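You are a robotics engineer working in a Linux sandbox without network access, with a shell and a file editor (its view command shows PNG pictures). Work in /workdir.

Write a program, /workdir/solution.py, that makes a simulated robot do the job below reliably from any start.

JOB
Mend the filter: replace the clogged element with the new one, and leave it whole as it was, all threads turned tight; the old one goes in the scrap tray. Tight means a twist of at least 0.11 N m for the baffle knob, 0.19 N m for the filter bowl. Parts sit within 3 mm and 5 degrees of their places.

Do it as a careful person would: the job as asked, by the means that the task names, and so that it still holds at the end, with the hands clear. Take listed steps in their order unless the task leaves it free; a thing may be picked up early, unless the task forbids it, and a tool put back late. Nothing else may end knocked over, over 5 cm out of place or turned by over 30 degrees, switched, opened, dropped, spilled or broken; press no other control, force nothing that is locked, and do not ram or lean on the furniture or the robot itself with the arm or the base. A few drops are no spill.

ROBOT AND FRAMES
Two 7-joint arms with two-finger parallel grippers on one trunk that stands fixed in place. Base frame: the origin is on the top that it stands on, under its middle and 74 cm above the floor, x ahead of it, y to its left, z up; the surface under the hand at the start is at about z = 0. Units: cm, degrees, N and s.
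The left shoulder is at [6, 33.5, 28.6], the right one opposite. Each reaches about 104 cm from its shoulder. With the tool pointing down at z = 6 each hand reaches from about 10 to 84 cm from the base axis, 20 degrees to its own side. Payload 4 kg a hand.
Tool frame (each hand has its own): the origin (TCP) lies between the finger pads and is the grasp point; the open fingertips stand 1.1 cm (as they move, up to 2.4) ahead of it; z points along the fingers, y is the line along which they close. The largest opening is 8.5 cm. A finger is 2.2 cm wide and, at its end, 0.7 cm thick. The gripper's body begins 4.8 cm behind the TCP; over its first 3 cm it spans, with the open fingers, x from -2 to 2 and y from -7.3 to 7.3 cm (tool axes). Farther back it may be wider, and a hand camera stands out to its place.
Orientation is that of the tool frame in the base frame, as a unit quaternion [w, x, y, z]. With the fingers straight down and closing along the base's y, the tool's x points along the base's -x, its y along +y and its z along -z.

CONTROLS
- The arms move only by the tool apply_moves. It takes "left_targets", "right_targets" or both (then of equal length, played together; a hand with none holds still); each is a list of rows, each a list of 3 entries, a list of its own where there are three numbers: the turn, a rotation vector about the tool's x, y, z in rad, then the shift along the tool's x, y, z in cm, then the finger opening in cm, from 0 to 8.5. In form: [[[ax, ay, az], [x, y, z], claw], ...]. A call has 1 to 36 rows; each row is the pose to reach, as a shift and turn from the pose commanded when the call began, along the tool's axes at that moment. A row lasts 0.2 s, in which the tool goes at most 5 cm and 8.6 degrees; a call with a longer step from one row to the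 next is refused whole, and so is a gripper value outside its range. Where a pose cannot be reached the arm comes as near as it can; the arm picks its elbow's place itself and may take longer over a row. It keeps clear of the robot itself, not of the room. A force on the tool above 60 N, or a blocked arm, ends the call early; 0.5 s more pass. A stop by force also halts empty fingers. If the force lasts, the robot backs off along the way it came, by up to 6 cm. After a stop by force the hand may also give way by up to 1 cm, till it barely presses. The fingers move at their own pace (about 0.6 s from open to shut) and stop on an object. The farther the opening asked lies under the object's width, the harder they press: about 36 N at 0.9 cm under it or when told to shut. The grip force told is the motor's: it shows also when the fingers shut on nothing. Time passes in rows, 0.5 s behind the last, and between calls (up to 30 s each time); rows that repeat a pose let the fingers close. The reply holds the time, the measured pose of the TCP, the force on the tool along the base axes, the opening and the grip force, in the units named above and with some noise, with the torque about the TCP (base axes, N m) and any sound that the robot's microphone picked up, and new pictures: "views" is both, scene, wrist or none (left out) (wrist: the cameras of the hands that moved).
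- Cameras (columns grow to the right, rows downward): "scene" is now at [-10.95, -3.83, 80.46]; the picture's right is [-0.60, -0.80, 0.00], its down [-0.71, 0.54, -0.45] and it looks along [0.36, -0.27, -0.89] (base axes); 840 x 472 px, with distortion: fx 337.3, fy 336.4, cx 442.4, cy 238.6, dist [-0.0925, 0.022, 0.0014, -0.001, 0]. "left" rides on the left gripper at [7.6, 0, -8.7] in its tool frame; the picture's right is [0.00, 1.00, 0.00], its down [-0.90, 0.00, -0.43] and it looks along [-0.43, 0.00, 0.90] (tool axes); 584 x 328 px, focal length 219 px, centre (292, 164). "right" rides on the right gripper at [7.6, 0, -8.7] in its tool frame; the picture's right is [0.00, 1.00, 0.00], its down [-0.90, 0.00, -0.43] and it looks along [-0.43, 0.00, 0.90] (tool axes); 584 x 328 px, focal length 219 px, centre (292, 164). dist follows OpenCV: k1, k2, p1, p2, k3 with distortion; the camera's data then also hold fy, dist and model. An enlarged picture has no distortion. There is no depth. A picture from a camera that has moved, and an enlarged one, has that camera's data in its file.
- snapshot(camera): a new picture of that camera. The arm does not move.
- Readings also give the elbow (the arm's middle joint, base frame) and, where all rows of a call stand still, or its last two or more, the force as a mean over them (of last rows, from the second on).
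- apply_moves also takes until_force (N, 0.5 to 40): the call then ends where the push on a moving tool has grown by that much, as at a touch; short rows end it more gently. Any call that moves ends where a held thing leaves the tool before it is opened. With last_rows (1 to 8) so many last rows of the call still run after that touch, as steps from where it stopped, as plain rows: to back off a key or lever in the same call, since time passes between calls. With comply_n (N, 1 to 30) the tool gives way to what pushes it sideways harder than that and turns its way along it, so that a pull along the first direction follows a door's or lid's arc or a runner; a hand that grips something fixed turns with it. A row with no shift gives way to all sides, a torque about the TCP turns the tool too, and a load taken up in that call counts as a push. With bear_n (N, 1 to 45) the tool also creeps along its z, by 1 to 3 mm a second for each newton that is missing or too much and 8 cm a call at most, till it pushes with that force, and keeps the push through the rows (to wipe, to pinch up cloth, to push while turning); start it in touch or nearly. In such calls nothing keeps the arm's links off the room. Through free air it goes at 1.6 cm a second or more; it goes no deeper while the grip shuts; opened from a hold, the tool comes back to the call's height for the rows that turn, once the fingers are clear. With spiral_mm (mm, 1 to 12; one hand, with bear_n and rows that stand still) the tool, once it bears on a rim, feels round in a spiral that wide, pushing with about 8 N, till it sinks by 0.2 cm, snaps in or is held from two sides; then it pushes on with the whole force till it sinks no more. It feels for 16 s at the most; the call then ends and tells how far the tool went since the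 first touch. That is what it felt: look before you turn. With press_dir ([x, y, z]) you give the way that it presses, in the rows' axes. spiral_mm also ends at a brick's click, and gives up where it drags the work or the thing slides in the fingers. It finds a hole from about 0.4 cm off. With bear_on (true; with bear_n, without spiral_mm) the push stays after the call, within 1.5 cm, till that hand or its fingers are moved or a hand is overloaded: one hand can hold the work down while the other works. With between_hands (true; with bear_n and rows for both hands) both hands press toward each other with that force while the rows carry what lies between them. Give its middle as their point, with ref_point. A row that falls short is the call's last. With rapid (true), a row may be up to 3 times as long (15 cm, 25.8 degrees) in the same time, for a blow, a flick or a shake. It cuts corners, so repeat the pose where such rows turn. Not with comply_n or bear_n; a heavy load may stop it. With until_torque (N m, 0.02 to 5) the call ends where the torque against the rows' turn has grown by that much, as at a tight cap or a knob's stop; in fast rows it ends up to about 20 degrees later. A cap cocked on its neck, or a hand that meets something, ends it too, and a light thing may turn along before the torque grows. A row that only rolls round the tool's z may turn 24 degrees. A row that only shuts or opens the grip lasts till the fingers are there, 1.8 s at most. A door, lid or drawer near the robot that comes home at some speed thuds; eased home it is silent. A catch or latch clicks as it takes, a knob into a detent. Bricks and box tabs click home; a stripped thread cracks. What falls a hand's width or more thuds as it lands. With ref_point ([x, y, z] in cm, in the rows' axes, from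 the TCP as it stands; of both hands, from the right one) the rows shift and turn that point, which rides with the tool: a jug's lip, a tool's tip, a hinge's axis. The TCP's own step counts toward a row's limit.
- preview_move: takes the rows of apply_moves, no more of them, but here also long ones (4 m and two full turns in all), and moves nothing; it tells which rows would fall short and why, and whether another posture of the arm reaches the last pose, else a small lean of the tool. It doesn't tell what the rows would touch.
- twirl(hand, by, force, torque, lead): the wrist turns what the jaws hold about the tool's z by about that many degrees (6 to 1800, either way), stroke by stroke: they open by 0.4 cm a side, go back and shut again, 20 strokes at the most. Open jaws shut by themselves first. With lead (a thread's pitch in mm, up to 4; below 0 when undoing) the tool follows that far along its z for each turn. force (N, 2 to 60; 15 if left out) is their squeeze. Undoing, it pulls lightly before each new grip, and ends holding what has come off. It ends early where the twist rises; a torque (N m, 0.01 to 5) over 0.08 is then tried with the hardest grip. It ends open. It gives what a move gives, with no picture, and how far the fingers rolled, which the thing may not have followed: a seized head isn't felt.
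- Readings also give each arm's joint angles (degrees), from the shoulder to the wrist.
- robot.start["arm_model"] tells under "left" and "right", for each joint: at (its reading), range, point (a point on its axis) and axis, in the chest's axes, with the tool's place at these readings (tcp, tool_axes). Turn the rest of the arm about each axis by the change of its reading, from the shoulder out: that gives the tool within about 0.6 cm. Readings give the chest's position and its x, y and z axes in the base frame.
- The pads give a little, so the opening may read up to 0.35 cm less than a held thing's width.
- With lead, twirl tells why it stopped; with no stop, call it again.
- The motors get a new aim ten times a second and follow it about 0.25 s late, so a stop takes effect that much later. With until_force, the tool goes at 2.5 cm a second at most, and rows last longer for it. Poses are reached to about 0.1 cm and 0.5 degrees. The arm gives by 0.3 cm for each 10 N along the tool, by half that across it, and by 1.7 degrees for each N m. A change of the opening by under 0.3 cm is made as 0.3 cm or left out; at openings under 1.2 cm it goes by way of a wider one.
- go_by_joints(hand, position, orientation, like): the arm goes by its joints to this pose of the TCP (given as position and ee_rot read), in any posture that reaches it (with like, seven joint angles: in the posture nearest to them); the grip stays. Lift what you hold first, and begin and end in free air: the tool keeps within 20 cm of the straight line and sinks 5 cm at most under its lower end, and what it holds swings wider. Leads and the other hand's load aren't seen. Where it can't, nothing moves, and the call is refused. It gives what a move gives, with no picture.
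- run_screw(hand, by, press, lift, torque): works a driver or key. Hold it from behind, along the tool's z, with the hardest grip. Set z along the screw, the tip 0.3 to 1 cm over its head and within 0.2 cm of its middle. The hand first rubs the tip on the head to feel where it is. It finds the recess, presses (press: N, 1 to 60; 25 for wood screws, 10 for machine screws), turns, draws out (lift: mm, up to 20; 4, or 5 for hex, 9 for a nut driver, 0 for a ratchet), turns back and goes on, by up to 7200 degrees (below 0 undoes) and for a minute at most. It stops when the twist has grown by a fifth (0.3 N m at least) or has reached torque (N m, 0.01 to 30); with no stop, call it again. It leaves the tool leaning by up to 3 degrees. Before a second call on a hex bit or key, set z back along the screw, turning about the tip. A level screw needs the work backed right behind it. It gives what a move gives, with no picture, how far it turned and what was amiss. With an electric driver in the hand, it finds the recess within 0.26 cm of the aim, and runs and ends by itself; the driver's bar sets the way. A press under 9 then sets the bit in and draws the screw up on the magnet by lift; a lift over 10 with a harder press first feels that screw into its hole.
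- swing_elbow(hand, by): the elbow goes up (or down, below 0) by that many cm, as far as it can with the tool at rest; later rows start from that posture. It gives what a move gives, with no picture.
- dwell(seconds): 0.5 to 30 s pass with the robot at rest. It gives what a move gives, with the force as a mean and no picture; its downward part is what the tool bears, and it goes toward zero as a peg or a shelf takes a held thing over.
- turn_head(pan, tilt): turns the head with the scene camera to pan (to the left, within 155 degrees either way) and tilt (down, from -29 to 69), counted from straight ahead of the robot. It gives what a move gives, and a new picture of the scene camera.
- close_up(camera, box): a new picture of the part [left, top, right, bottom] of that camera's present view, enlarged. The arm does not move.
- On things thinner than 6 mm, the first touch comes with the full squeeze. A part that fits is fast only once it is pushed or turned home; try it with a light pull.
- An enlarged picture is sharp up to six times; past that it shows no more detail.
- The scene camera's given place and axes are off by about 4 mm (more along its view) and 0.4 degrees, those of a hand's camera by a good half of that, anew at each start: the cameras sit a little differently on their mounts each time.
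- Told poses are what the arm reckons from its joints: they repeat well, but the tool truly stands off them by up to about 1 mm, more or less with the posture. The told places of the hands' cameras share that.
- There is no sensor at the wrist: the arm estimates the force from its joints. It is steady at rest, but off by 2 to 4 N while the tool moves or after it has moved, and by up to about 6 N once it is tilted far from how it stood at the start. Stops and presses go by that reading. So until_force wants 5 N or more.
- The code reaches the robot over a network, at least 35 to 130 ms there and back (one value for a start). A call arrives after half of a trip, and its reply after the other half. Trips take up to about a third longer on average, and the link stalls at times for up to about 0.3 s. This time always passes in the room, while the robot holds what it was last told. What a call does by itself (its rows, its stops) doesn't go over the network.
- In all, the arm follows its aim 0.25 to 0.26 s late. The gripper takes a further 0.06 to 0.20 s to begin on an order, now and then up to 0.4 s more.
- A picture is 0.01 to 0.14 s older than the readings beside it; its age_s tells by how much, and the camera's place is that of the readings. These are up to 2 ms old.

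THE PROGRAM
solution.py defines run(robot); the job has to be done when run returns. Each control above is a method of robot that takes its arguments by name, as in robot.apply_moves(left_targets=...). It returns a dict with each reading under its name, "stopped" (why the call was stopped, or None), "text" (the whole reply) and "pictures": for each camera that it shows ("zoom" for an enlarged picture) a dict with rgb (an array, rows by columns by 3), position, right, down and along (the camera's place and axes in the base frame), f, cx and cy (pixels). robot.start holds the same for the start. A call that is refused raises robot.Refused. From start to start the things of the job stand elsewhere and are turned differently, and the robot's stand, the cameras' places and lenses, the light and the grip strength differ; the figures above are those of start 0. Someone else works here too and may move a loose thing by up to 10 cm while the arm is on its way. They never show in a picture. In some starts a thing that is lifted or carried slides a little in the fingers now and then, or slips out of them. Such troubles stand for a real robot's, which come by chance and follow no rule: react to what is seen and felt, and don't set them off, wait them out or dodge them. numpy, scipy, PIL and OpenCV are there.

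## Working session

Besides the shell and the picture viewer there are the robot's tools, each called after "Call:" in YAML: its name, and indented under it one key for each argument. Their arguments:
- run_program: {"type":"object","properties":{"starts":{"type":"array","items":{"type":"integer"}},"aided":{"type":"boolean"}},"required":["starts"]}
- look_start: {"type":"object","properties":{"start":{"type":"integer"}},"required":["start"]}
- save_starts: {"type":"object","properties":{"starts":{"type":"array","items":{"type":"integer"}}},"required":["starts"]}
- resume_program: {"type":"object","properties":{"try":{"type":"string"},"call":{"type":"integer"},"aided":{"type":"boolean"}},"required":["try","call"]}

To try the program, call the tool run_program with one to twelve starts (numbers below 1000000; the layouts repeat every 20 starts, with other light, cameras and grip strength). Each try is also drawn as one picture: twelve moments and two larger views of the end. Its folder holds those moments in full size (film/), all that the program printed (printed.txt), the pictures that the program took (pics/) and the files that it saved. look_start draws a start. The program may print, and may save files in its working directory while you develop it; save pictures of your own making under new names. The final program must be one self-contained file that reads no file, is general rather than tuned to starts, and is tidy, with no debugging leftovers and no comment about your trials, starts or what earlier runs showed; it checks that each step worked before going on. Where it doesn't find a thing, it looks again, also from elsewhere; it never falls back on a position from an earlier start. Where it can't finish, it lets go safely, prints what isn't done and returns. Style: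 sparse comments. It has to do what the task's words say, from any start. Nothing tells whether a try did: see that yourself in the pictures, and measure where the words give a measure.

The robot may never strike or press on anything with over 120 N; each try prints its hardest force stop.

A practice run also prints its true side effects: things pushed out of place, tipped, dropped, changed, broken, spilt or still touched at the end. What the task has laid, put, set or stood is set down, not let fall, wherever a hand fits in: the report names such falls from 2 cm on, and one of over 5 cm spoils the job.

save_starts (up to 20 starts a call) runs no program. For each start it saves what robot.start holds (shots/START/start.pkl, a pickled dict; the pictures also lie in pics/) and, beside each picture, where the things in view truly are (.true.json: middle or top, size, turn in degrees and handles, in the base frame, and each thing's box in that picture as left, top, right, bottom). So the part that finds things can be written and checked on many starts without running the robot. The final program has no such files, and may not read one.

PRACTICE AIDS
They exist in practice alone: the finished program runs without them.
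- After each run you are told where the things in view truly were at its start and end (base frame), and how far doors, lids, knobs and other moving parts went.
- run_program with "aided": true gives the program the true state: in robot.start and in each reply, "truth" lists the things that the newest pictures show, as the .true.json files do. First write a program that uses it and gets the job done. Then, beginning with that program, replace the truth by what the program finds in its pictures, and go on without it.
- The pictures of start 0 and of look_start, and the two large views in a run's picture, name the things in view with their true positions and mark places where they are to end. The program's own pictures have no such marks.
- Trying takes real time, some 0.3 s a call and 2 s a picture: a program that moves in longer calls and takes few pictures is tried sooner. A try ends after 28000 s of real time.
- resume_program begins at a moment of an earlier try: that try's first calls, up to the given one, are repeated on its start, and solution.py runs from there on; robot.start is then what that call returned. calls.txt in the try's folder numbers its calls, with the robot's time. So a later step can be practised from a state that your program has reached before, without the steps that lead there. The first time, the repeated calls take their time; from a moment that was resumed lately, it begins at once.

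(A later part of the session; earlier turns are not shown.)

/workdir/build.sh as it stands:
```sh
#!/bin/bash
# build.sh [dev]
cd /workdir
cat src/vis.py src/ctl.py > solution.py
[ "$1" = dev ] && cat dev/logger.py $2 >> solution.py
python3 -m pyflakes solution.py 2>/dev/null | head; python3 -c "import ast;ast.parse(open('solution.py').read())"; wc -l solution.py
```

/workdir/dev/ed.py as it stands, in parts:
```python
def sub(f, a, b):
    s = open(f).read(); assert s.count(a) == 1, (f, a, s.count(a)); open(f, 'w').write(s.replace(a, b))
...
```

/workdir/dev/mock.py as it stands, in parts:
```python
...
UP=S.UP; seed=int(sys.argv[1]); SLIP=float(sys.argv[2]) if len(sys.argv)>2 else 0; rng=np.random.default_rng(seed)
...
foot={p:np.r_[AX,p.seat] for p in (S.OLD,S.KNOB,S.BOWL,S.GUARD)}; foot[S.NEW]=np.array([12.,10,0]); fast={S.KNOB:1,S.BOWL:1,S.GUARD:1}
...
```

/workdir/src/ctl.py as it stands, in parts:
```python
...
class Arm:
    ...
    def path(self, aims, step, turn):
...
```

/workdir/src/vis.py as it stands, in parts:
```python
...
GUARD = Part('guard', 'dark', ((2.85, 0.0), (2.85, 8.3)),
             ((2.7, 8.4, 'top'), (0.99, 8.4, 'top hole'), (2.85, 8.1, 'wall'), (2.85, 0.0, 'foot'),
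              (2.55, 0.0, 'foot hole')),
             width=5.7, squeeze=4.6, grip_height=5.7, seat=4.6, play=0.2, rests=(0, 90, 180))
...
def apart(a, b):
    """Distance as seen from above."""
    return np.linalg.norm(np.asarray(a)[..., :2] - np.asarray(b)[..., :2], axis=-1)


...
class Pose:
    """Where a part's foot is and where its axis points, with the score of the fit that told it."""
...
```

```bash
cd /workdir && sed -n 520,920p src/ctl.py
```

```text
            try:
                self.travel(self.hover_aim(part, guess))
            except Retry:
                break
            ends = Pose(guess.point(-1.5), guess.axis), Pose(guess.point(1.5), guess.axis)
            view = self.eyes.close(np.concatenate([outline(part, end, 2.5) for end in ends]))
            pose = fit_resting(view, part, guess, self.bench.spot(part, guess)[2])
            if not pose:
                break
            if apart(pose.point(part.height / 2), guess.point(part.height / 2)) < 1:
                self.bench.loose[part] = pose
                return pose
            guess = pose
        self.bench.loose = known
        return None

    def inspect_load(self):
        """See how the part now lies in the fingers, between which it can slide and pivot."""
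        arm, part = self.arm, self.arm.load
        expected, (forward, across, along) = arm.load_pose, arm.rotation.T
        points = outline(part, expected, 1.0)
        view = self.eyes.close(np.r_[points, points - 2 * UP])
        stiff = part.height ** -0.5
        slides = [(forward, 0.9, 0.09, 0.2 * stiff), (along, 3, 0.12, 0.005), (across, 0, 0.06, 0)]
        pose = fit(view, part, expected, slides, [(across, 20, 4, 0.01 * stiff)], sides=False)
        slid = np.linalg.norm(pose.point(part.height) - expected.point(part.height)) > 0.3
        if pose.score > 0.33 and (slid or pose.axis @ expected.axis < np.cos(np.radians(4))):
            arm.note_load(part, pose)

    # Taking and putting down

    def attitudes(self, lean=0.0):
        return product(range(-330, 91, 15), np.unique(np.clip(lean + np.array([0, -12, 12, -25, 25]), *LEANS)))

    def grip_aim(self, part, pose):
        point = self.bench.spot(part, pose) + part.grip_height * UP
        aims = [Aim(*point, yaw, lean, part.width + 2.2) for yaw, lean in self.attitudes()]
        return self.choose(aims, lambda aim: abs(aim.lean), part)

    def righting_aim(self, part, pose):
        """A grip on a fallen part, leaned toward its top so that the wrist can then stand it up."""
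        aims, shifts = [], (0, -0.2, 0.2) if part.height > part.radius else (0,)
        floor = self.bench.spot(part, pose)[2]
        yaws = pose.heading + grid(range(-540, 181, 180), (0, -25, 25)).sum(1) if pose.lying else range(-330, 91, 30)
        for yaw, lean, shift in product(yaws, (-40, -35, -25, -12, 0, 12, 25, 40, 50), shifts):
            waist, along = pose.point(part.waist + shift * part.height), attitude(yaw, lean)[:, 2]
            back = max(1, (waist[2] - floor - tip_depth(lean) - 0.15) / along[2])
            aims.append(Aim(*(waist - back * along), yaw, lean, 2 * part.radius + 2.2))

        def misfit(aim):
            axis = pose.axis @ aim.rotation
            lean = upright_lean(-axis if part.reversible and axis[2] > 0 else axis)
            short = 0 if part is OLD else max(lean - LEANS[1], LEANS[0] - lean, 0)
            off_waist = apart(aim.point + aim.rotation[:, 2], pose.point(part.waist))
            return short + 30 * (short > part.steady - 3) + abs(aim.lean) / 3 + 40 * abs(axis[1]) + 5 * off_waist
        return self.choose(aims, misfit, part)

    def placing(self, spot, yaw, lean):
        """The aim that rests the load on a spot."""
        rotation = attitude(yaw, lean)
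        held = Pose(rotation @ self.arm.hold.foot, rotation @ self.arm.hold.axis)
        foot = resting(self.arm.load, spot, held.tilt, held.heading).foot
        return Aim(*(foot - held.foot), yaw, lean, self.arm.aim.grip)

    def plan_placing(self, spots):
        """The spot and aim that stand the load up or, if the wrist cannot lean that far, lay it ready for that."""
        part, best, next_leans = self.arm.load, upright_lean(self.arm.hold.axis), []
        if not LEANS[0] - part.steady < best < LEANS[1] + part.steady:
            next_leans = [LEANS[0] + 5 if best > 0 else LEANS[1] - 10] * (part is not OLD)
            best -= part.rests[1] * np.sign(best)
        ranks = {self.placing(spot, *way): rank for rank, spot in enumerate(spots) for way in self.attitudes(best)}
        goal = self.choose(ranks, lambda aim: abs(aim.lean - best) + 6 * ranks[aim],
                           sequel=lambda aim: [aim.but(lean=lean) for lean in next_leans])
        if not goal:
            raise Retry('there is no place for it within reach')
        return spots[ranks[goal]], goal

    def reach_down(self, goal):
        self.arm.go(goal.but(z=self.arm.aim.z))
        if self.arm.lower(goal, force=6, step=0.5):
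            self.blocked.append(goal)
            raise Retry('something is in the way of the fingers')

    def check_grip(self, part):
        if not (self.arm.gripping and part.width - 0.5 < self.arm.read('gripper_width') < 2 * part.radius + 0.15):
            raise Retry('the fingers did not close on it')

    def grasp(self, part, pose):
        self.arm.move(self.arm.aim.but(grip=part.squeeze))
        self.check_grip(part)
        self.arm.note_load(part, pose)

    def let_go(self, part):
        arm = self.arm
        arm.note_empty()
        eased = arm.aim.but(z=arm.position[2])
        width = max(part.width, arm.read('gripper_width') * arm.gripping)
        arm.move(eased, eased.but(grip=min(width + 1.2, 8.5)))

    def shove(self, part, pose):
        """Slide a part into the open with the shut fingertips. Returns whether there was a way to."""
        spot, columns = self.bench.spot(part, pose), self.bench.columns(part)
        ends = {}
        for turn, yaw, lean in product(range(0, 360, 180 if pose.lying else 45), range(-330, 91, 30), (-30, 0, 20, 40)):
            way, along = attitude(pose.heading + turn, 0)[:, 0], attitude(yaw, lean)[:, 2]
            behind = spot - (max(part.top / 2, part.radius) + 2) * way - TIPS * along * [1, 1, 0]
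            if way @ along > -0.1 and apart(columns, spot + 7 * way).min() > part.radius + 0.5:
                start = Aim(*behind + (tip_depth(lean) + 0.3) * UP, yaw, lean, 0)
                ends[start] = Aim(*start.point + 9 * way, yaw, lean, 0)
        start = self.choose(ends, lambda aim: abs(aim.lean) / 3, part, lambda aim: [ends[aim]])
        if not start or self.arm.room(start, columns) < 0:
            return False
        self.travel(start.raised(2 * part.radius + 3))
        self.reach_down(start)
        self.arm.move(ends[start], step=0.5, until_force=12)
        self.arm.move(start)
        return True

    def pick_up(self, part):
        arm, bench = self.arm, self.bench
        pose = self.locate(part)
        fallen = pose.tilt > 10
        goal = (self.righting_aim if fallen else self.grip_aim)(part, pose)
        tight = not goal or (fallen and arm.room(goal, bench.columns(part)) < -0.2)
        if tight or sum(apart(goal, aim) < 3 for aim in self.blocked) > 1:
            if part is OLD and bench.in_tray(part):
                raise Unfinished('the clogged element is wedged in the tray')
            if self.shove(part, pose) or not goal:
                raise Retry('the fingers had no room round it')
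        if fallen or apart(goal, arm.aim) > 1.5 or goal[3:] != arm.aim[3:]:
            self.travel(goal.but(z=bench.spot(part, pose)[2] + max(part.top, 2 * part.radius) + HOVER))
        self.reach_down(goal)
        self.grasp(part, pose)
        if arm.lower(arm.aim.raised(3), force=15, step=0.5):
            self.let_go(part)
            self.blocked += [goal, goal]
            raise Retry('it cannot be lifted')
        bench.charted |= bench.around(part)
        del bench.loose[part]
        self.inspect_load()

    def set_down(self, spots):
        """Lower the load onto one of the spots till it rests, let go and rise clear of it."""
        arm, part = self.arm, self.arm.load
        spot, goal = self.plan_placing(spots)
        self.travel(goal.raised(3.5))
        self.inspect_load()
        goal = self.placing(spot, goal.yaw, goal.lean)
        lowest = spot[2] + tip_depth(goal.lean) - 0.2
        due = max(goal.z, lowest) + 0.5
        arm.go(goal.but(z=arm.aim.z))
        arm.lower(goal.but(z=max(goal.z - 0.8, lowest)), force=5, step=0.25, due=due)
        if arm.position[2] > due + 0.5:
            self.blocked.append(goal)
            raise Retry('something is in the way under it')
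        held = arm.load_pose
        self.let_go(part)
        self.bench.loose[part] = resting(part, spot, 0 if held.tilt < 60 else part.rests[1], held.heading)
        arm.go(arm.aim.but(z=spot[2] + part.top + HOVER), step=1.5)

    def park(self, part):
        self.survey()
        self.set_down(self.bench.free_spots(self.arm.shoulder, 6))
        if not self.examine(part, self.bench.loose[part]):
            self.locate(part)

    def scrap(self, part):
        bench = self.bench
        for vantage in ([self.plan_placing([bench.tray.spot])[1].raised(8)] if bench.tray else []) + self.lookouts():
            self.travel(vantage)
            self.survey()
            if bench.tray_seen:
                break
        else:
            raise Unfinished('the scrap tray cannot be found')
        self.set_down([bench.tray.spot])
        self.locate(part)
        if not bench.in_tray(part):
            raise Retry('it is not in the tray')

    # Work on the filter

    def regrip(self, part, foot, yaw):
        """Open a little, roll to the yaw on the filter's axis, and grip again."""
        arm = self.arm
        eased = arm.aim.but(z=arm.position[2])
        centred = self.over_filter(foot + part.grip_height, eased.yaw).but(grip=part.width + 1.2)
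        arm.move(eased, eased.but(grip=centred.grip))
        arm.go(centred, centred.but(yaw=yaw))
        arm.move(arm.aim.but(grip=part.squeeze))
        self.check_grip(part)

    def take_off(self, part):
        arm, bench = self.arm, self.bench
        foot = bench.stack[part]
        hover = self.over_filter(bench.top + HOVER, self.stroke[0] if part.pitch else WORK_YAW).but(grip=part.width + 2.2)
        self.travel(hover)
        self.reach_down(hover.but(z=foot + part.grip_height))
        if part.pitch:
            self.unscrew(part)
        else:
            self.grasp(part, Pose(np.r_[bench.axis, foot], UP))
            if arm.move(arm.aim.raised(2.5), step=0.3, until_force=40):
                self.let_go(part)
                raise Retry('it does not come off')
        del bench.stack[part]
        arm.go(arm.aim.raised(bench.top + 2.5 - arm.load_pose.foot[2]), step=1.2)
        self.inspect_load()

    def unscrew(self, part):
        arm, (low, high) = self.arm, self.stroke
        rise = part.pitch * (high - low) / 360
        for foot in np.arange(self.bench.stack[part], part.seat + part.play + 4 * part.pitch, rise):
            foot = min(foot, part.seat + part.play + 0.1)
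            self.regrip(part, foot, low)
            gripped = arm.aim
            arm.move(gripped.but(yaw=high))
            if arm.follows_pull() and not arm.move(arm.aim.raised(0.8), step=0.15, until_force=7):
                arm.note_load(part, Pose(np.r_[self.bench.axis, foot + arm.position[2] - gripped.z], UP))
                return
        raise Retry('it does not come unscrewed')

    def put_on(self, part):
        """Lower the load over the stud or what is on it, till it rests there."""
        arm, bench = self.arm, self.bench
        turn = (180 - arm.facing[part] - WORK_YAW) % 360 - 180 if part is GUARD else 0
        yaw = np.clip(WORK_YAW + turn, *self.stroke)
        self.travel(self.placing(np.r_[bench.axis, bench.top + 2.5], yaw, upright_lean(arm.hold.axis)))
        self.inspect_load()
        poised = self.placing(np.r_[bench.axis, bench.top + 0.6], yaw, upright_lean(arm.hold.axis))
        arm.go(poised.but(z=arm.aim.z), poised, step=1)
        x, y = 2 * poised.point[:2] - arm.position[:2]
        seated = poised.but(x=x, y=y).raised(part.seat - bench.top - 0.6)
        due = seated.z + part.play + (0.25 if part.pitch else 0.2 * part.height)
        arm.move(seated.but(z=poised.z))
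        for _ in range(3):
            arm.lower(seated.raised(-0.5), force=5, step=0.2, due=due)
            if arm.position[2] < due:
                bench.stack[part] = part.seat + part.play
                return
            arm.move(arm.aim, arm.aim, bear_n=8, spiral_mm=4, press_dir=(-UP @ arm.commanded).tolist())
            seated = seated.but(x=arm.aim.x, y=arm.aim.y)
        raise Retry('it does not go on')

    def screw_on(self, part):
        """Turn the part down, stroke by stroke, till it has held against enough twist more than once."""
        arm, (low, high) = self.arm, self.stroke
        axis, pressed = arm.load_pose.foot[:2], arm.aim.raised(-0.2)
        arm.move(pressed, *[pressed.swung(-angle, axis) for angle in np.arange(8, pressed.yaw - low, 8)], until_torque=0.35)
        turned, twists = pressed.yaw - arm.aim.yaw, []
        self.let_go(part)
        while turned < 360 * (part.play / part.pitch + 4):
            self.regrip(part, part.seat + max(0, part.play + part.pitch * (1 - turned / 360)), high)
            pressed = arm.aim.raised(-0.2)
            if not twists:
                arm.move(pressed, pressed.but(yaw=low + 21), until_torque=0.3)
            twist = self.feel_twist(part, pressed)
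            turned += high - arm.aim.yaw
            twists = twists + [twist] if twist > part.tight else []
            if len(twists) > 1 and np.mean(twists) - 0.15 / np.sqrt(len(twists)) > part.tight:
                return
        raise Retry('it does not turn tight')

    def feel_twist(self, part, aim):
        """Turn a little farther and let go. The drop in torque is the twist, free of the reading's offset."""
        arm = self.arm
        arm.move(*[aim.but(yaw=arm.aim.yaw - angle) for angle in (0, 7, 14, 21)])
        loaded = arm.read('wrist_torque')[2]
        self.let_go(part)
        return loaded - arm.read('wrist_torque')[2]

    def snap_on(self, part):
        """Press the guard home with the shut fingertips, beside the bowl's drain."""
        arm, bench = self.arm, self.bench
        self.let_go(part)
        if 'snap' in arm.sounds:
            return
        above = self.over_filter(bench.top + TIPS + 2.5, arm.aim.yaw)
        x, y = bench.axis + 1.7 * above.rotation[:2, 1]
        tips = above.but(x=x, y=y, grip=0)
        arm.go(arm.aim.but(z=above.z), above, above.but(grip=0), tips, step=2)
        home = tips.but(z=part.seat + part.top + TIPS)
        arm.lower(home, force=6, step=0.3, due=home.z + 0.6)
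        while 'snap' not in arm.sounds and arm.read('wrist_force')[2] < 42 and arm.aim.z > home.z - 1.8:
            arm.move(tips.but(z=arm.aim.z - 0.25))
        arm.go(tips)
        if 'snap' not in arm.sounds:
            hover = above.but(grip=part.width + 2.2)
            arm.go(hover)
            self.reach_down(hover.but(z=part.seat + part.grip_height))
            self.regrip(part, part.seat, hover.yaw)
            loose = arm.follows_pull()
            self.let_go(part)
            if loose:
                raise Retry('it has not snapped on')

    def mount(self, part):
        if abs(upright_lean(self.arm.hold.axis)) > 20:
            self.park(part)
            raise Retry('it was askew in the fingers')
        self.free_wrist()
        self.arm.sounds = ''
        self.put_on(part)
        if part.pitch:
            self.screw_on(part)
        elif part is GUARD:
            self.snap_on(part)
        else:
            self.let_go(part)
        foot = self.height_on_filter(part)
        if foot is None or foot > part.seat + 0.25:
            raise Retry('it is not on its seat')
        self.bench.stack[part] = part.seat

    def handle(self, part, action):
        """Take the part from wherever it is and do the action with it, trying again after a trouble."""
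        troubled = False
        for _ in range(18):
            try:
                if troubled:
                    self.recover(part)
                if not self.arm.load:
                    self.free_wrist()
                    (self.take_off if part in self.bench.stack else self.pick_up)(part)
                return action(part)
            except (Retry, self.robot.Refused) as trouble:
                print(f'The {part.name}: {trouble}.')
                troubled = True
        raise Unfinished(f'the {part.name} keeps giving trouble')

    def recover(self, part):
        """Back off, and see where the part is."""
        arm, bench = self.arm, self.bench
        distance = apart(arm.position, bench.axis)
        if arm.load:
            bench.stack.pop(part, None)
            arm.move(arm.aim.raised(max(2, (bench.top if distance < 4 else 3) + 2.5 - arm.load_pose.foot[2])), step=1.2)
            return self.inspect_load()
        self.let_go(part)
        arm.move(arm.aim.but(z=max(arm.aim.z, part.seat * (distance < 4) + part.top + HOVER + 1.5)), step=1.5)
        if part not in bench.stack:
            bench.loose.setdefault(part, Pose(arm.position * [1, 1, 0], UP))
        if distance < 10:
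            bench.stack.pop(part, None)
            foot = self.height_on_filter(part)
            if foot is not None:
                bench.stack[part] = foot
            if foot is not None or part in bench.loose and apart(bench.loose[part].foot, bench.axis) < 4:
                bench.loose.pop(part, None)

    def still_scrapped(self):
        self.travel(self.over_filter(28))
        self.survey()
        return self.bench.in_tray(OLD)

    def withdraw(self):
        """Stand a held part on the table, and lift the hand clear."""
        for _ in range(3):
            try:
                if self.arm.load:
                    part = self.arm.load
                    self.recover(part)
                    self.park(part)
                clear = self.arm.aim.but(grip=min(self.arm.read('gripper_width') + 1.2, 8.5))
                self.arm.move(clear, clear.but(z=max(clear.z, 28)))
                return
            except (Retry, Unfinished, self.robot.Refused) as trouble:
                print(f'While letting go: {trouble}.')


def run(robot):
    job = Job(robot)
    steps = [('take off', GUARD, job.park), ('unscrew', BOWL, job.park), ('unscrew', KNOB, job.park),
             ('take out', OLD, job.scrap), ('put in', NEW, job.mount), ('screw on', KNOB, job.mount),
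             ('screw on', BOWL, job.mount), ('put back', GUARD, job.mount), ('scrap', OLD, job.scrap)]
    try:
        job.prepare()
        while steps:
            verb, part, action = steps[0]
            try:
                if verb != 'scrap' or not job.still_scrapped():
                    job.handle(part, action)
            except Unfinished:
                # Losing the old element is no reason to leave the filter in pieces.
                if verb != 'take out' or part in job.bench.stack or job.arm.load:
                    raise
            del steps[0]
        print('The filter is mended.')
    except (Retry, Unfinished, robot.Refused) as reason:
        print(f'Stopped: {reason}. Not done:', ', '.join(f'{verb} the {part.name}' for verb, part, _ in steps) + '.')
    job.withdraw()
```

```bash
cd /workdir && cat dev/mock.py dev/logger.py dev/drop2.py dev/v.sh dev/ed.py
```

```text
"""Crude stand-in for the robot, vision stubbed: catches programming errors only."""
import sys,pickle,importlib.util,os,numpy as np
from scipy.spatial.transform import Rotation as Rot
os.makedirs('/tmp/mock',exist_ok=True); os.chdir('/tmp/mock')
spec=importlib.util.spec_from_file_location('sol','/workdir/solution.py'); S=importlib.util.module_from_spec(spec); sys.modules['sol']=S; spec.loader.exec_module(S)
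UP=S.UP; seed=int(sys.argv[1]); SLIP=float(sys.argv[2]) if len(sys.argv)>2 else 0; rng=np.random.default_rng(seed)
AX=np.array([21.,-2.]); TRAY=S.Tray(np.array([31.,-19.]),-108.,0.9)
foot={p:np.r_[AX,p.seat] for p in (S.OLD,S.KNOB,S.BOWL,S.GUARD)}; foot[S.NEW]=np.array([12.,10,0]); fast={S.KNOB:1,S.BOWL:1,S.GUARD:1}
class Refused(Exception): pass
class Robot:
    Refused=Refused
    def __init__(s):
        s.start=pickle.load(open('/workdir/shots/0/start.pkl','rb')); s.t=0; s.held=None; s.w=8.5; s.tz=0; s.f=0; s.calls=0
        s.P={h:np.array(s.start[h+'_position']) for h in ('left','right')}; s.R={h:Rot.from_quat(np.roll(s.start[h+'_ee_rot'],-1)).as_matrix() for h in s.P}; s.yaw=-150; s.dz=0
    def reply(s,stopped=None,text='',pics={}):
        r=dict(s.start); r.update(stopped=stopped,text=text,pictures=pics,time=s.t); s.calls+=1
        for h in s.P: r[h+'_position']=list(s.P[h]+[0,0,s.dz]); r[h+'_ee_rot']=list(np.roll(Rot.from_matrix(s.R[h]).as_quat(),1))
        p=s.P['right']; r['right_joint angles']=[0]*6+[s.yaw-(np.degrees(np.arctan2(p[1]+33.5,p[0]-6))-170)]
        r['right_gripper_width']=s.w; r['right_finger_force']=30 if s.held else 0; r['right_wrist_torque']=[0,0,round(s.tz+0.1+rng.normal()*0.07,2)]; r['right_wrist_force']=[0,0,s.f]
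        return r
    def support(s,part):
        if S.apart(foot[part],AX)<1: return part.seat+part.play
        return 0.4 if TRAY.outside(foot[part][:2])<0 else 0
    def apply_moves(s,views,left_targets=None,right_targets=None,**o):
        h='left' if left_targets else 'right'; rows=left_targets or right_targets; P0,R0=s.P[h].copy(),s.R[h].copy(); s.t+=0.6; text=''; s.tz=0; s.f=0
        assert 1<=len(rows)<=36
        for rv,sh,g in rows:
            p=P0+R0@sh; R=R0@Rot.from_rotvec(rv).as_matrix(); d=Rot.from_matrix(s.R[h].T@R).as_rotvec(degrees=True); dp=p-s.P[h]
            pure=np.linalg.norm(dp)<1e-3 and np.hypot(*d[:2])<0.01
            assert np.linalg.norm(dp)<=5 and np.linalg.norm(d)<=(24 if pure else 8.6) and 0<=g<=8.5,(dp,d,g)
            s.t+=max(0.2,np.linalg.norm(d)/65); s.P[h],s.R[h]=p,R
            if h=='left': continue
            dy=(Rot.from_matrix(R0.T@R).as_rotvec()*0)[2]+(s.R[h]@d)[2]; s.yaw+=dy; part=s.held
            if part and g>part.width:
                s.held=None; s.P[h]=p; s.dz=0
                if not fast.get(part):
                    drop=foot[part][2]-s.support(part); foot[part][2]-=drop
                    if drop>1: print('   DROP',part.name,drop)
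            elif part:
                if fast.get(part):
                    if part.pitch:
                        foot[part][2]+=part.pitch*dy/360
                        if foot[part][2]<part.seat: foot[part][2]=part.seat; s.tz=0.35
                        if foot[part][2]>part.seat+part.play: fast[part]=0
                        if s.tz and 'until_torque' in o: return s.reply('torque')
                    s.dz=foot[part][2]-s.off[2]-p[2]
                    if part is S.GUARD and s.dz<-0.7: fast[part]=0; text='heard: pop'
                    if fast[part] and s.dz<-0.3 and o.get('until_force',99)<10: s.P[h][2]+=s.dz; s.dz=0; return s.reply('force')
                if not fast.get(part):
                    foot[part]=p+s.off; s.dz=max(0,s.support(part)-foot[part][2]); foot[part][2]+=s.dz
                    if s.dz>0.1 and 'until_force' in o: s.P[h][2]+=s.dz; s.dz=0; return s.reply('force')
                    if s.dz>0 and part.pitch and dy<-1 and S.apart(foot[part],AX)<1: fast[part]=1; foot[part][2]-=0.001
                    if not s.dz and rng.random()<SLIP:
                        print('   SLIP',part.name); s.held=None; s.w=g
                        if S.apart(foot[part],AX)>1: foot[part][:2]+=rng.normal(size=2)*2
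                        foot[part][2]=s.support(part); return s.reply('the held thing left the tool')
            else:
                near=[q for q in foot if S.apart(foot[q],p)<1 and foot[q][2]<p[2]-1<foot[q][2]+q.height+1 and g<q.width<s.w]
                if near: s.held=max(near,key=lambda q:q.width); s.off=foot[s.held]-p
                if g==0 and p[2]<14.7 and not fast[S.GUARD]: fast[S.GUARD]=1; foot[S.GUARD][2]=4.6; text='heard: snap'
            s.w=s.held.width-0.1 if s.held else g
        return s.reply(text=text)
    def preview_move(s,right_targets): assert len(right_targets)<=36; return dict(text='every row is in reach')
    def go_by_joints(s,hand,position,orientation,like): s.P[hand]=np.array(position); s.R[hand]=Rot.from_quat(np.roll(orientation,-1)).as_matrix(); return s.reply()
    def turn_head(s,**k): return s.reply(pics=s.start['pictures'])
    def close_up(s,camera,box): assert box[2]>box[0] and box[3]>box[1],box; return s.reply(pics=dict(zoom=camera))
    def snapshot(s,camera): return s.reply(pics={camera:camera})
robot=Robot()
class View:
    def __init__(s,pic,shift=0,table=None):
        R=robot.R['right']; s.table=0; s.eye=robot.P['right']+R@[7.6,0,-8.7] if pic=='right' else np.array([-10,0,80.]); s.axes=np.array([R[:,1],R[:,0],R[:,2]])
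    def mask(s,c): return c
    def sample(s,c,P,o=0):
        free=np.all([S.apart(P,foot[p])>p.radius for p in foot],0)
        return 1.0*free if c=='red' else 1.0*(free&(S.apart(P,AX)>6)&(TRAY.outside(P[:,:2])>0)&(P[:,0]<46)&(np.abs(P[:,1])<34))
S.View=View
def fit(view,part,pose,slides,*a,**k):
    ok=np.linalg.norm(foot[part]-pose.foot)<2.5; return S.Pose(foot[part].copy(),UP,0.7*ok)
if hasattr(S,'_fit'): S._fit=fit; S.fill_score=lambda *a:[1]
else: S.fit=fit
S.shows=lambda v,p,pose:pose.score>0.4
S.find_patches=lambda v,part,area,tilts,**k:[S.Pose(foot[part]*[1,1,0]+[.3,.3,0],UP,0.8)] if foot[part][2]<1 else []
S.fit_resting=lambda v,part,g:(lambda p:p if p.score else None)(fit(v,part,g,0))
S.find_tray=lambda v,a:TRAY; S.find_filter=lambda v,a:(AX+0.5,0.9)
S.run(robot); print(robot.t,robot.calls,{p.name[:5]:(foot[p].round(2).tolist(),fast.get(p)) for p in foot})


# ---- practice only ----
import pickle as _pk, time as _time, traceback as _tb, sys as _sys
np.set_printoptions(precision=2, suppress=True, linewidth=250)
_LOG = open('log.txt', 'w', buffering=1)
def _log(*a): print(*a, file=_LOG)
class _Spy:
    def __init__(s, r):
        s._r, s.start, s.Refused, s.n, s.last, s.truth = r, r.start, r.Refused, 0, r.start, {}
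    def __getattr__(s, name):
        f = getattr(s._r, name)
        def call(**k):
            who = '/'.join(x.name for x in _tb.extract_stack()[-6:-1] if x.name not in ('move', 'go', 'handle', 'run', '_run', 'reaches', '<module>'))
            try: r = f(**k)
            except s.Refused as e:
                _log('REFUSED', name, who, e); raise
            s.n += 1
            for t in r.get('truth') or []: s.truth[t['name']] = t
            opts = {a: b for a, b in k.items() if not a.endswith('targets') and a not in ('views', 'press_dir')}
            if name == 'preview_move':
                if 'fall short' in r['text']: _log(s.n, 'preview', who, r['text'][:130].replace('\n', ' '))
            elif name in ('snapshot', 'close_up'):
                L = s.last
                for c, p in r['pictures'].items():
                    _pk.dump(dict(pic=p, truth=r.get('truth'), p=np.array(L['right_position']), R=Rotation.from_quat(np.roll(L['right_ee_rot'], -1)).as_matrix(), w=L['right_gripper_width'], tag=who, cam=k['camera']), open(f'd{s.n:03d}.pkl', 'wb'))
                _log(s.n, name, who, opts)
            else:
                s.last = r
                R = Rotation.from_quat(np.roll(r['right_ee_rot'], -1)).as_matrix(); yaw = np.degrees(np.arctan2(-R[0, 1], R[1, 1]))
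                ex = [x for x in r['text'].split('\n') if not x.startswith(('left_', 'right_', 'time', 'chest', 'head pan', 'right joints', 'left joints', 'stopped')) and x]
                _log(s.n, f"t={r['time']:.1f} {who} p={np.array(r['right_position'])} yaw={yaw:.0f} j7={','.join(str(round(a)) for a in r['right_joint angles'])} F={np.array(r['right_wrist_force'])} Tz={r['right_wrist_torque'][2]} w={r['right_gripper_width']} g={r['right_finger_force']}", opts or '', (r['stopped'] or '')[:110], *ex)
            return r
        return call
_N = {'guard': 'bowl guard', 'bowl': 'filter bowl', 'knob': 'baffle knob'}
_fit, _run, _print = fit, run, print
def print(*a, **k):
    _print(*a, **k)
    if 'file' not in k: _print('PRINT', *a, file=_LOG)
def fit(view, part, pose, *a, **k):
    p = _fit(view, part, pose, *a, **k); t = _SPY.truth.get(_N.get(part.name, part.name))
    if _sys._getframe(1).f_code.co_name != 'fit_resting' or p.score > 0.45: _log(f'   FIT {part.name} foot={p.foot} tilt={p.tilt:.1f} moved={p.foot - pose.foot} score={p.score:.2f} fill={fill_score(view, part, p.foot[None], p.axis[None])[0]:.2f}', t and f"err={p.point(part.top / 2) - t['centre']} ttilt={t['tilt']} tyaw={t['yaw']}")
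    return p
_fr = fit_resting
def fit_resting(view, part, guess, floor):
    p = _fr(view, part, guess, floor); _log('   CHOSE', p and (p.foot.round(2), round(float(p.tilt)), round(float(p.heading)), round(float(p.score), 2))); return p
_guesses, _update = Bench.guesses, Bench.update
def _g(s, part, *a, **k):
    g = _guesses(s, part, *a, **k); t = _SPY.truth.get(_N.get(part.name, part.name))
    _log('   GUESS', part.name, [(p.foot[:2].round(1).tolist(), int(p.tilt), round(float(p.score), 2)) for p in g[:4]], t and t['centre']); return g
def _u(s, views):
    _update(s, views); t = _SPY.truth.get('scrap tray')
    _log('   TRAY', s.tray_seen, s.tray and (s.tray.middle, round(float(s.tray.score), 2)), t and (t.get('centre') or t.get('top')))
Bench.guesses, Bench.update = _g, _u
_handle = Job.handle
def _h(s, part, action):
    _log('==', part.name, action.__name__, 'stroke', s.stroke and np.array(s.stroke), 'axis', s.bench.axis, 'shift', s.eyes.shift)
    _pk.dump(dict(bench=s.bench.__dict__, stroke=s.stroke, shift=s.eyes.shift), open(f'state{_SPY.n:03d}.pk', 'wb')) if 0 else None
    return _handle(s, part, action)
Job.handle = _h
def run(robot):
    global _SPY
    _SPY = _Spy(robot)
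    try: _run(_SPY)
    except Exception:
        _log(_tb.format_exc()); _print(_tb.format_exc()[-600:])
    _print('time', _SPY.last['time'])
_rng = np.random.default_rng(int(_time.time() * 1000) % 100000)
_carries = [(p, k) for p in (GUARD, BOWL, KNOB) for k in (0, 1)] + [(OLD, 0), (NEW, 1)]
_plan = {_carries[i]: _rng.uniform(3, 32) for i in _rng.choice(8, 2, replace=False)}
_log('PLAN', {(p.name, k): round(d) for (p, k), d in _plan.items()})
_state = dict(phase=0, gone=0.0)
_move, _handle2 = Arm.move, Job.handle
def _h2(s, part, action):
    _state.update(phase=int(action.__name__ == 'mount'), gone=0.0)
    return _handle2(s, part, action)
def _m(s, *aims, step=4.5, **options):
    key = (s.load, _state['phase'])
    if key in _plan and not options:
        last = s.aim
        rows = s.path(aims, step, 8)
        for k, row in enumerate(rows):
            _state['gone'] += np.linalg.norm(row.point - last.point); last = row
            if _state['gone'] > _plan[key]:
                del _plan[key]
                _log('DROP', s.load.name, row.point)
                rows = rows[:k] + [r.but(grip=s.load.width + 1.5) for r in (row, row, row)]
                return _move(s, *rows)
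    return _move(s, *aims, step=step, **options)
Arm.move, Job.handle = _m, _h2
#!/bin/bash
# v.sh run from to [filter-out regex]
sed -n "$2,$3p" /workdir/runs/$1/log.txt | grep -v "preview\|TRAY\|snapshot\|survey/scene${4:+\\|$4}" | sed 's/  */ /g; s/\[ /[/g; s/ \]/]/g; s/ j7=\S*//; s/stopped in row.*/STOP/; s/ Tz=\S*//; s/stops so far.*//; s/ moved=\[[^]]*\]//; s/{.camera.*//; s/{.until_force.*}//' | cut -c1-${W:-165}
def sub(f, a, b):
    s = open(f).read(); assert s.count(a) == 1, (f, a, s.count(a)); open(f, 'w').write(s.replace(a, b))
V, C = '/workdir/src/vis.py', '/workdir/src/ctl.py'
```

```bash
cd /workdir && python3 - <<'E'
import sys; sys.path.insert(0,'dev')
from ed import *
sub('dev/mock.py',"S.fit_resting=lambda v,part,g:","S.fit_resting=lambda v,part,g,floor:")
sub('dev/mock.py',"S.find_patches=lambda v,part,area,tilts,**k:[S.Pose(foot[part]*[1,1,0]+[.3,.3,0],UP,0.8)] if foot[part][2]<1 else []","S.find_patches=lambda v,part,area,tilts,**k:[S.Pose(foot[part]*[1,1,0]+[.3,.3,0],UP,0.8)] if foot[part][2]<1 and S.apart(area,foot[part]).min()<1 else []")
sub(C,"        if distance < 10:\n","        if distance < 10 and (part is GUARD or GUARD not in bench.stack):\n")
E
./build.sh && for s in 0; do time python3 dev/mock.py $s; done; for s in 1 2 3; do python3 dev/mock.py $s 0.01 | tail -8; done
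```

```text
1322 solution.py
The filter is mended.
522.8484095346525 287 {'clogg': ([31.0, -19.0, 0.4], None), 'knob': ([21.0, -2.0, 9.6], 1), 'bowl': ([21.0, -2.0, 4.6], 1), 'guard': ([21.0, -2.0, 4.6], 1), 'new e': ([21.0, -2.0, 6.0], None)}
   SLIP guard
The guard: it slipped out of the fingers.
   SLIP guard
The guard: it slipped out of the fingers.
   SLIP guard
The guard: it slipped out of the fingers.
The filter is mended.
625.3253326115911 376 {'clogg': ([31.0, -19.0, 0.4], None), 'knob': ([21.0, -2.0, 9.6], 1), 'bowl': ([21.0, -2.0, 4.6], 1), 'guard': ([21.0, -2.0, 4.6], 1), 'new e': ([21.0, -2.0, 6.0], None)}
   SLIP bowl
   SLIP bowl
The bowl: it slipped out of the fingers.
Stopped: the bowl cannot be found. Not done: unscrew the bowl, unscrew the knob, take out the clogged element, put in the new element, screw on the knob, screw on the bowl, put back the guard, scrap the clogged element.
126.3846153846155 80 {'clogg': ([21.0, -2.0, 6.0], None), 'knob': ([21.0, -2.0, 9.6], 1), 'bowl': ([22.16, -1.87, 0.0], 0), 'guard': ([34.0, -2.0, 0.0], 0), 'new e': ([12.0, 10.0, 0.0], None)}
   SLIP knob
The knob: it slipped out of the fingers.
   SLIP bowl
The bowl: it slipped out of the fingers.
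   SLIP bowl
The bowl: it slipped out of the fingers.
The filter is mended.
677.5549739981133 413 {'clogg': ([31.0, -19.0, 0.4], None), 'knob': ([21.0, -2.0, 9.6], 1), 'bowl': ([21.0, -2.0, 4.6], 1), 'guard': ([21.0, -2.0, 4.6], 1), 'new e': ([21.0, -2.0, 6.0], None)}
real	0m3.147s
user	0m5.575s
sys	0m0.065s
```

```bash
cd /workdir && ./build.sh dev
```

```text
1389 solution.py
```

Call:
run_program:
  starts: [341,345,356,359]
  aided: true

```text
start 341: the program ran to its end; ended at 571 s after 344 calls; force stops 0; side effects: none; picture: runs/020_start341/film.png
truly, at the start (base frame, cm): new element middle [28.8, 5.7, 1.8], turned 101.0 degrees; baffle knob middle [21.0, 3.0, 10.4], turned -90.0 degrees; filter bowl middle [21.0, 3.0, 9.2], turned -90.0 degrees; bowl guard middle [21.0, 3.0, 8.8], turned -90.0 degrees; scrap tray top [22.3, -15.2, 0.4], turned -105.0 degrees; leaflet middle [52.0, -2.7, 13.3], turned -74.0 degrees; scrap tray middle [22.3, -15.2, 1.4], turned -105.0 degrees; push-in bulb middle [40.5, 38.1, 3.2], turned -90.0 degrees; socket sleeve middle [34.4, 37.8, 1.3], turned -90.0 degrees
truly, at the end (base frame, cm): swirl ring middle [21.0, 3.0, 5.3], turned -90.0 degrees; new element middle [21.0, 3.1, 7.8], turned 146.0 degrees; baffle knob middle [21.0, 3.0, 10.4], turned 151.0 degrees; filter bowl middle [21.0, 3.0, 9.2], turned -29.0 degrees; bowl guard middle [21.0, 3.0, 8.8], turned -90.0 degrees; clogged element middle [21.7, -15.2, 2.2], turned -108.0 degrees; scrap tray top [22.3, -15.2, 0.4], turned -105.0 degrees; scrap tray middle [22.3, -15.2, 1.4], turned -105.0 degrees; leaflet middle [52.0, -2.7, 13.3], turned -74.0 degrees; push-in bulb middle [40.5, 43.9, 3.2], turned -90.0 degrees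; push-in bulb middle [40.5, 38.1, 3.2], turned -90.0 degrees; push-in bulb middle [40.5, 49.7, 3.2], turned -90.0 degrees; socket sleeve middle [34.1, 43.6, 1.3], turned -90.0 degrees; socket sleeve middle [34.4, 37.8, 1.3], turned -90.0 degrees; push-in bulb middle [40.5, 55.5, 3.2], turned -90.0 degrees; socket sleeve middle [33.8, 49.4, 1.3], turned -90.0 degrees
The filter is mended.
time 570.8

start 345: the program ran to its end; ended at 705 s after 459 calls; force stops 0; side effects: none; picture: runs/020_start345/film.png
truly, at the start (base frame, cm): new element middle [36.7, 1.1, 1.8], turned 42.0 degrees; filter bowl middle [26.0, -7.0, 9.2], turned -90.0 degrees; bowl guard middle [26.0, -7.0, 8.8], turned -90.0 degrees; scrap tray top [29.2, -24.0, 0.4], turned -83.0 degrees; leaflet middle [55.4, -10.8, 13.3], turned -85.0 degrees; scrap tray middle [29.2, -24.0, 1.4], turned -83.0 degrees; push-in bulb middle [45.5, 28.1, 3.2], turned -90.0 degrees; socket sleeve middle [39.4, 27.8, 1.3], turned -90.0 degrees; push-in bulb middle [45.5, 33.9, 3.2], turned -90.0 degrees
truly, at the end (base frame, cm): swirl ring middle [26.0, -7.0, 5.3], turned -90.0 degrees; new element middle [26.0, -6.9, 7.8], turned 27.0 degrees; baffle knob middle [26.0, -7.0, 10.4], turned 143.0 degrees; filter bowl middle [26.0, -7.0, 9.2], turned -33.0 degrees; bowl guard middle [26.0, -7.0, 8.8], turned -96.0 degrees; clogged element middle [29.2, -24.4, 2.2], turned -93.0 degrees; scrap tray top [29.2, -24.0, 0.4], turned -83.0 degrees; scrap tray middle [29.2, -24.0, 1.4], turned -83.0 degrees; leaflet middle [55.4, -10.8, 13.3], turned -85.0 degrees; push-in bulb middle [45.5, 39.7, 3.2], turned -90.0 degrees; push-in bulb middle [45.5, 45.5, 3.2], turned -90.0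 degrees; push-in bulb middle [45.5, 33.9, 3.2], turned -90.0 degrees; socket sleeve middle [38.8, 39.4, 1.3], turned -90.0 degrees; socket sleeve middle [38.5, 45.2, 1.3], turned -90.0 degrees; socket sleeve middle [39.1, 33.6, 1.3], turned -90.0 degrees; spacer ring middle [31.6, 39.8, 0.5], turned -90.0 degrees
The guard: it slipped out of the fingers.
The guard: it was askew in the fingers.
The filter is mended.
time 704.6

start 356: the program ran to its end; ended at 558 s after 342 calls; force stops 0; side effects: none; picture: runs/020_start356/film.png
truly, at the start (base frame, cm): new element middle [32.7, 5.6, 1.8], turned 122.0 degrees; baffle knob middle [26.0, -2.0, 10.4], turned -90.0 degrees; filter bowl middle [26.0, -2.0, 9.2], turned -90.0 degrees; bowl guard middle [26.0, -2.0, 8.8], turned -90.0 degrees; clogged element middle [26.0, -2.0, 7.8], turned -90.0 degrees; scrap tray top [26.0, -26.1, 0.4], turned -106.0 degrees; leaflet middle [54.4, -3.5, 13.3], turned -82.0 degrees; scrap tray middle [26.0, -26.1, 1.4], turned -106.0 degrees; push-in bulb middle [45.5, 33.1, 3.2], turned -90.0 degrees; socket sleeve middle [39.4, 32.8, 1.3], turned -90.0 degrees; push-in bulb middle [45.5, 38.9, 3.2], turned -90.0 degrees; socket sleeve middle [39.1, 38.6, 1.3], turned -90.0 degrees
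truly, at the end (base frame, cm): swirl ring middle [26.0, -1.9, 5.3], turned -90.0 degrees; new element middle [25.9, -2.0, 7.8], turned 122.0 degrees; baffle knob middle [26.0, -2.0, 10.4], turned 176.0 degrees; filter bowl middle [26.0, -2.0, 9.2], turned -19.0 degrees; bowl guard middle [26.0, -2.0, 8.8], turned -90.0 degrees; clogged element middle [25.6, -25.9, 2.2], turned -91.0 degrees; scrap tray top [26.0, -26.1, 0.4], turned -106.0 degrees; leaflet middle [54.4, -3.5, 13.3], turned -82.0 degrees; scrap tray middle [26.0, -26.1, 1.4], turned -106.0 degrees; push-in bulb middle [45.5, 44.7, 3.2], turned -90.0 degrees; push-in bulb middle [45.5, 38.9, 3.2], turned -90.0 degrees; push-in bulb middle [45.5, 50.5, 3.2], turned -90.0 degrees; push-in bulb middle [45.5, 33.1, 3.2], turned -90.0 degrees; socket sleeve middle [38.8, 44.4, 1.3], turned -90.0 degrees; socket sleeve middle [39.1, 38.6, 1.3], turned -90.0 degrees; socket sleeve middle [38.5, 50.2, 1.3], turned -90.0 degrees
The filter is mended.
time 557.8

start 359: the program ran to its end; ended at 1155 s after 757 calls; force stops 0; side effects: none; picture: runs/020_start359/film.png
truly, at the start (base frame, cm): new element middle [30.1, 15.2, 1.8], turned 180.0 degrees; filter bowl middle [21.0, 3.0, 9.2], turned -90.0 degrees; bowl guard middle [21.0, 3.0, 8.8], turned -90.0 degrees; scrap tray top [28.1, -15.8, 0.4], turned -92.0 degrees; leaflet middle [55.4, 0.8, 13.3], turned -84.0 degrees; scrap tray middle [28.1, -15.8, 1.4], turned -92.0 degrees; push-in bulb middle [40.5, 38.1, 3.2], turned -90.0 degrees; socket sleeve middle [34.4, 37.8, 1.3], turned -90.0 degrees; push-in bulb middle [40.5, 43.9, 3.2], turned -90.0 degrees
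truly, at the end (base frame, cm): swirl ring middle [21.0, 3.0, 5.3], turned -84.0 degrees; new element middle [30.1, 15.2, 1.8], turned 180.0 degrees; baffle knob middle [-8.5, 8.9, 0.8], turned -78.0 degrees; filter bowl middle [32.6, 0.3, 4.6], turned -27.0 degrees; bowl guard middle [21.0, 18.0, 4.2], turned -91.0 degrees; clogged element middle [21.0, 3.0, 7.8], turned 167.0 degrees; scrap tray top [28.1, -15.8, 0.4], turned -92.0 degrees; scrap tray middle [28.1, -15.8, 1.4], turned -92.0 degrees; push-in bulb middle [40.5, 43.9, 3.2], turned -90.0 degrees; push-in bulb middle [40.5, 38.1, 3.2], turned -90.0 degrees; push-in bulb middle [40.5, 49.7, 3.2], turned -90.0 degrees; socket sleeve middle [34.1, 43.6, 1.3], turned -90.0 degrees; leaflet middle [55.4, 0.8, 13.3], turned -84.0 degrees; socket sleeve middle [34.4, 37.8, 1.3], turned -90.0 degrees; push-in bulb middle [40.5, 55.5, 3.2], turned -90.0 degrees; socket sleeve middle [33.8, 49.4, 1.3], turned -90.0 degrees
The knob: it slipped out of the fingers.
The knob: the fingers had no room round it.
The knob: the fingers had no room round it.
The knob: the fingers had no room round it.
The knob: the fingers had no room round it.
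The knob: the fingers had no room round it.
The knob: the fingers had no room round it.
The knob: the fingers had no room round it.
The knob: something is in the way of the fingers.
The knob: the fingers did not close on it.
The knob: the fingers had no room round it.
The knob: the fingers had no room round it.
The knob: the fingers had no room round it.
The knob: the fingers had no room round it.
The knob: the fingers did not close on it.
The knob: the fingers did not close on it.
The knob: the fingers did not close on it.
The knob: the fingers did not close on it.
Stopped: the knob keeps giving trouble. Not done: unscrew the knob, take out the clogged element, put in the new element, screw on the knob, screw on the bowl, put back the guard, scrap the clogged element.
time 1155.0
```

```bash
cd /workdir && grep -n "PRINT\|==" runs/020_start359/log.txt | cut -c1-110 | head -30
```

```text
18:== guard park stroke None axis [21.01  2.98] shift [ 0.19 -0.11 -0.3 ]
43:== bowl park stroke [-262.37   57.63] axis [21.01  2.98] shift [ 0.19 -0.11 -0.3 ]
85:== knob park stroke [-262.37   57.63] axis [21.01  2.98] shift [ 0.19 -0.11 -0.3 ]
132:PRINT The knob: it slipped out of the fingers.
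189:PRINT The knob: the fingers had no room round it.
252:PRINT The knob: the fingers had no room round it.
283:PRINT The knob: the fingers had no room round it.
340:PRINT The knob: the fingers had no room round it.
369:PRINT The knob: the fingers had no room round it.
424:PRINT The knob: the fingers had no room round it.
463:PRINT The knob: the fingers had no room round it.
514:PRINT The knob: something is in the way of the fingers.
549:PRINT The knob: the fingers did not close on it.
581:PRINT The knob: the fingers had no room round it.
617:PRINT The knob: the fingers had no room round it.
699:PRINT The knob: the fingers had no room round it.
754:PRINT The knob: the fingers had no room round it.
789:PRINT The knob: the fingers did not close on it.
918:PRINT The knob: the fingers did not close on it.
954:PRINT The knob: the fingers did not close on it.
1037:PRINT The knob: the fingers did not close on it.
1038:PRINT Stopped: the knob keeps giving trouble. Not done: unscrew the knob, take out the clogged element, p
```

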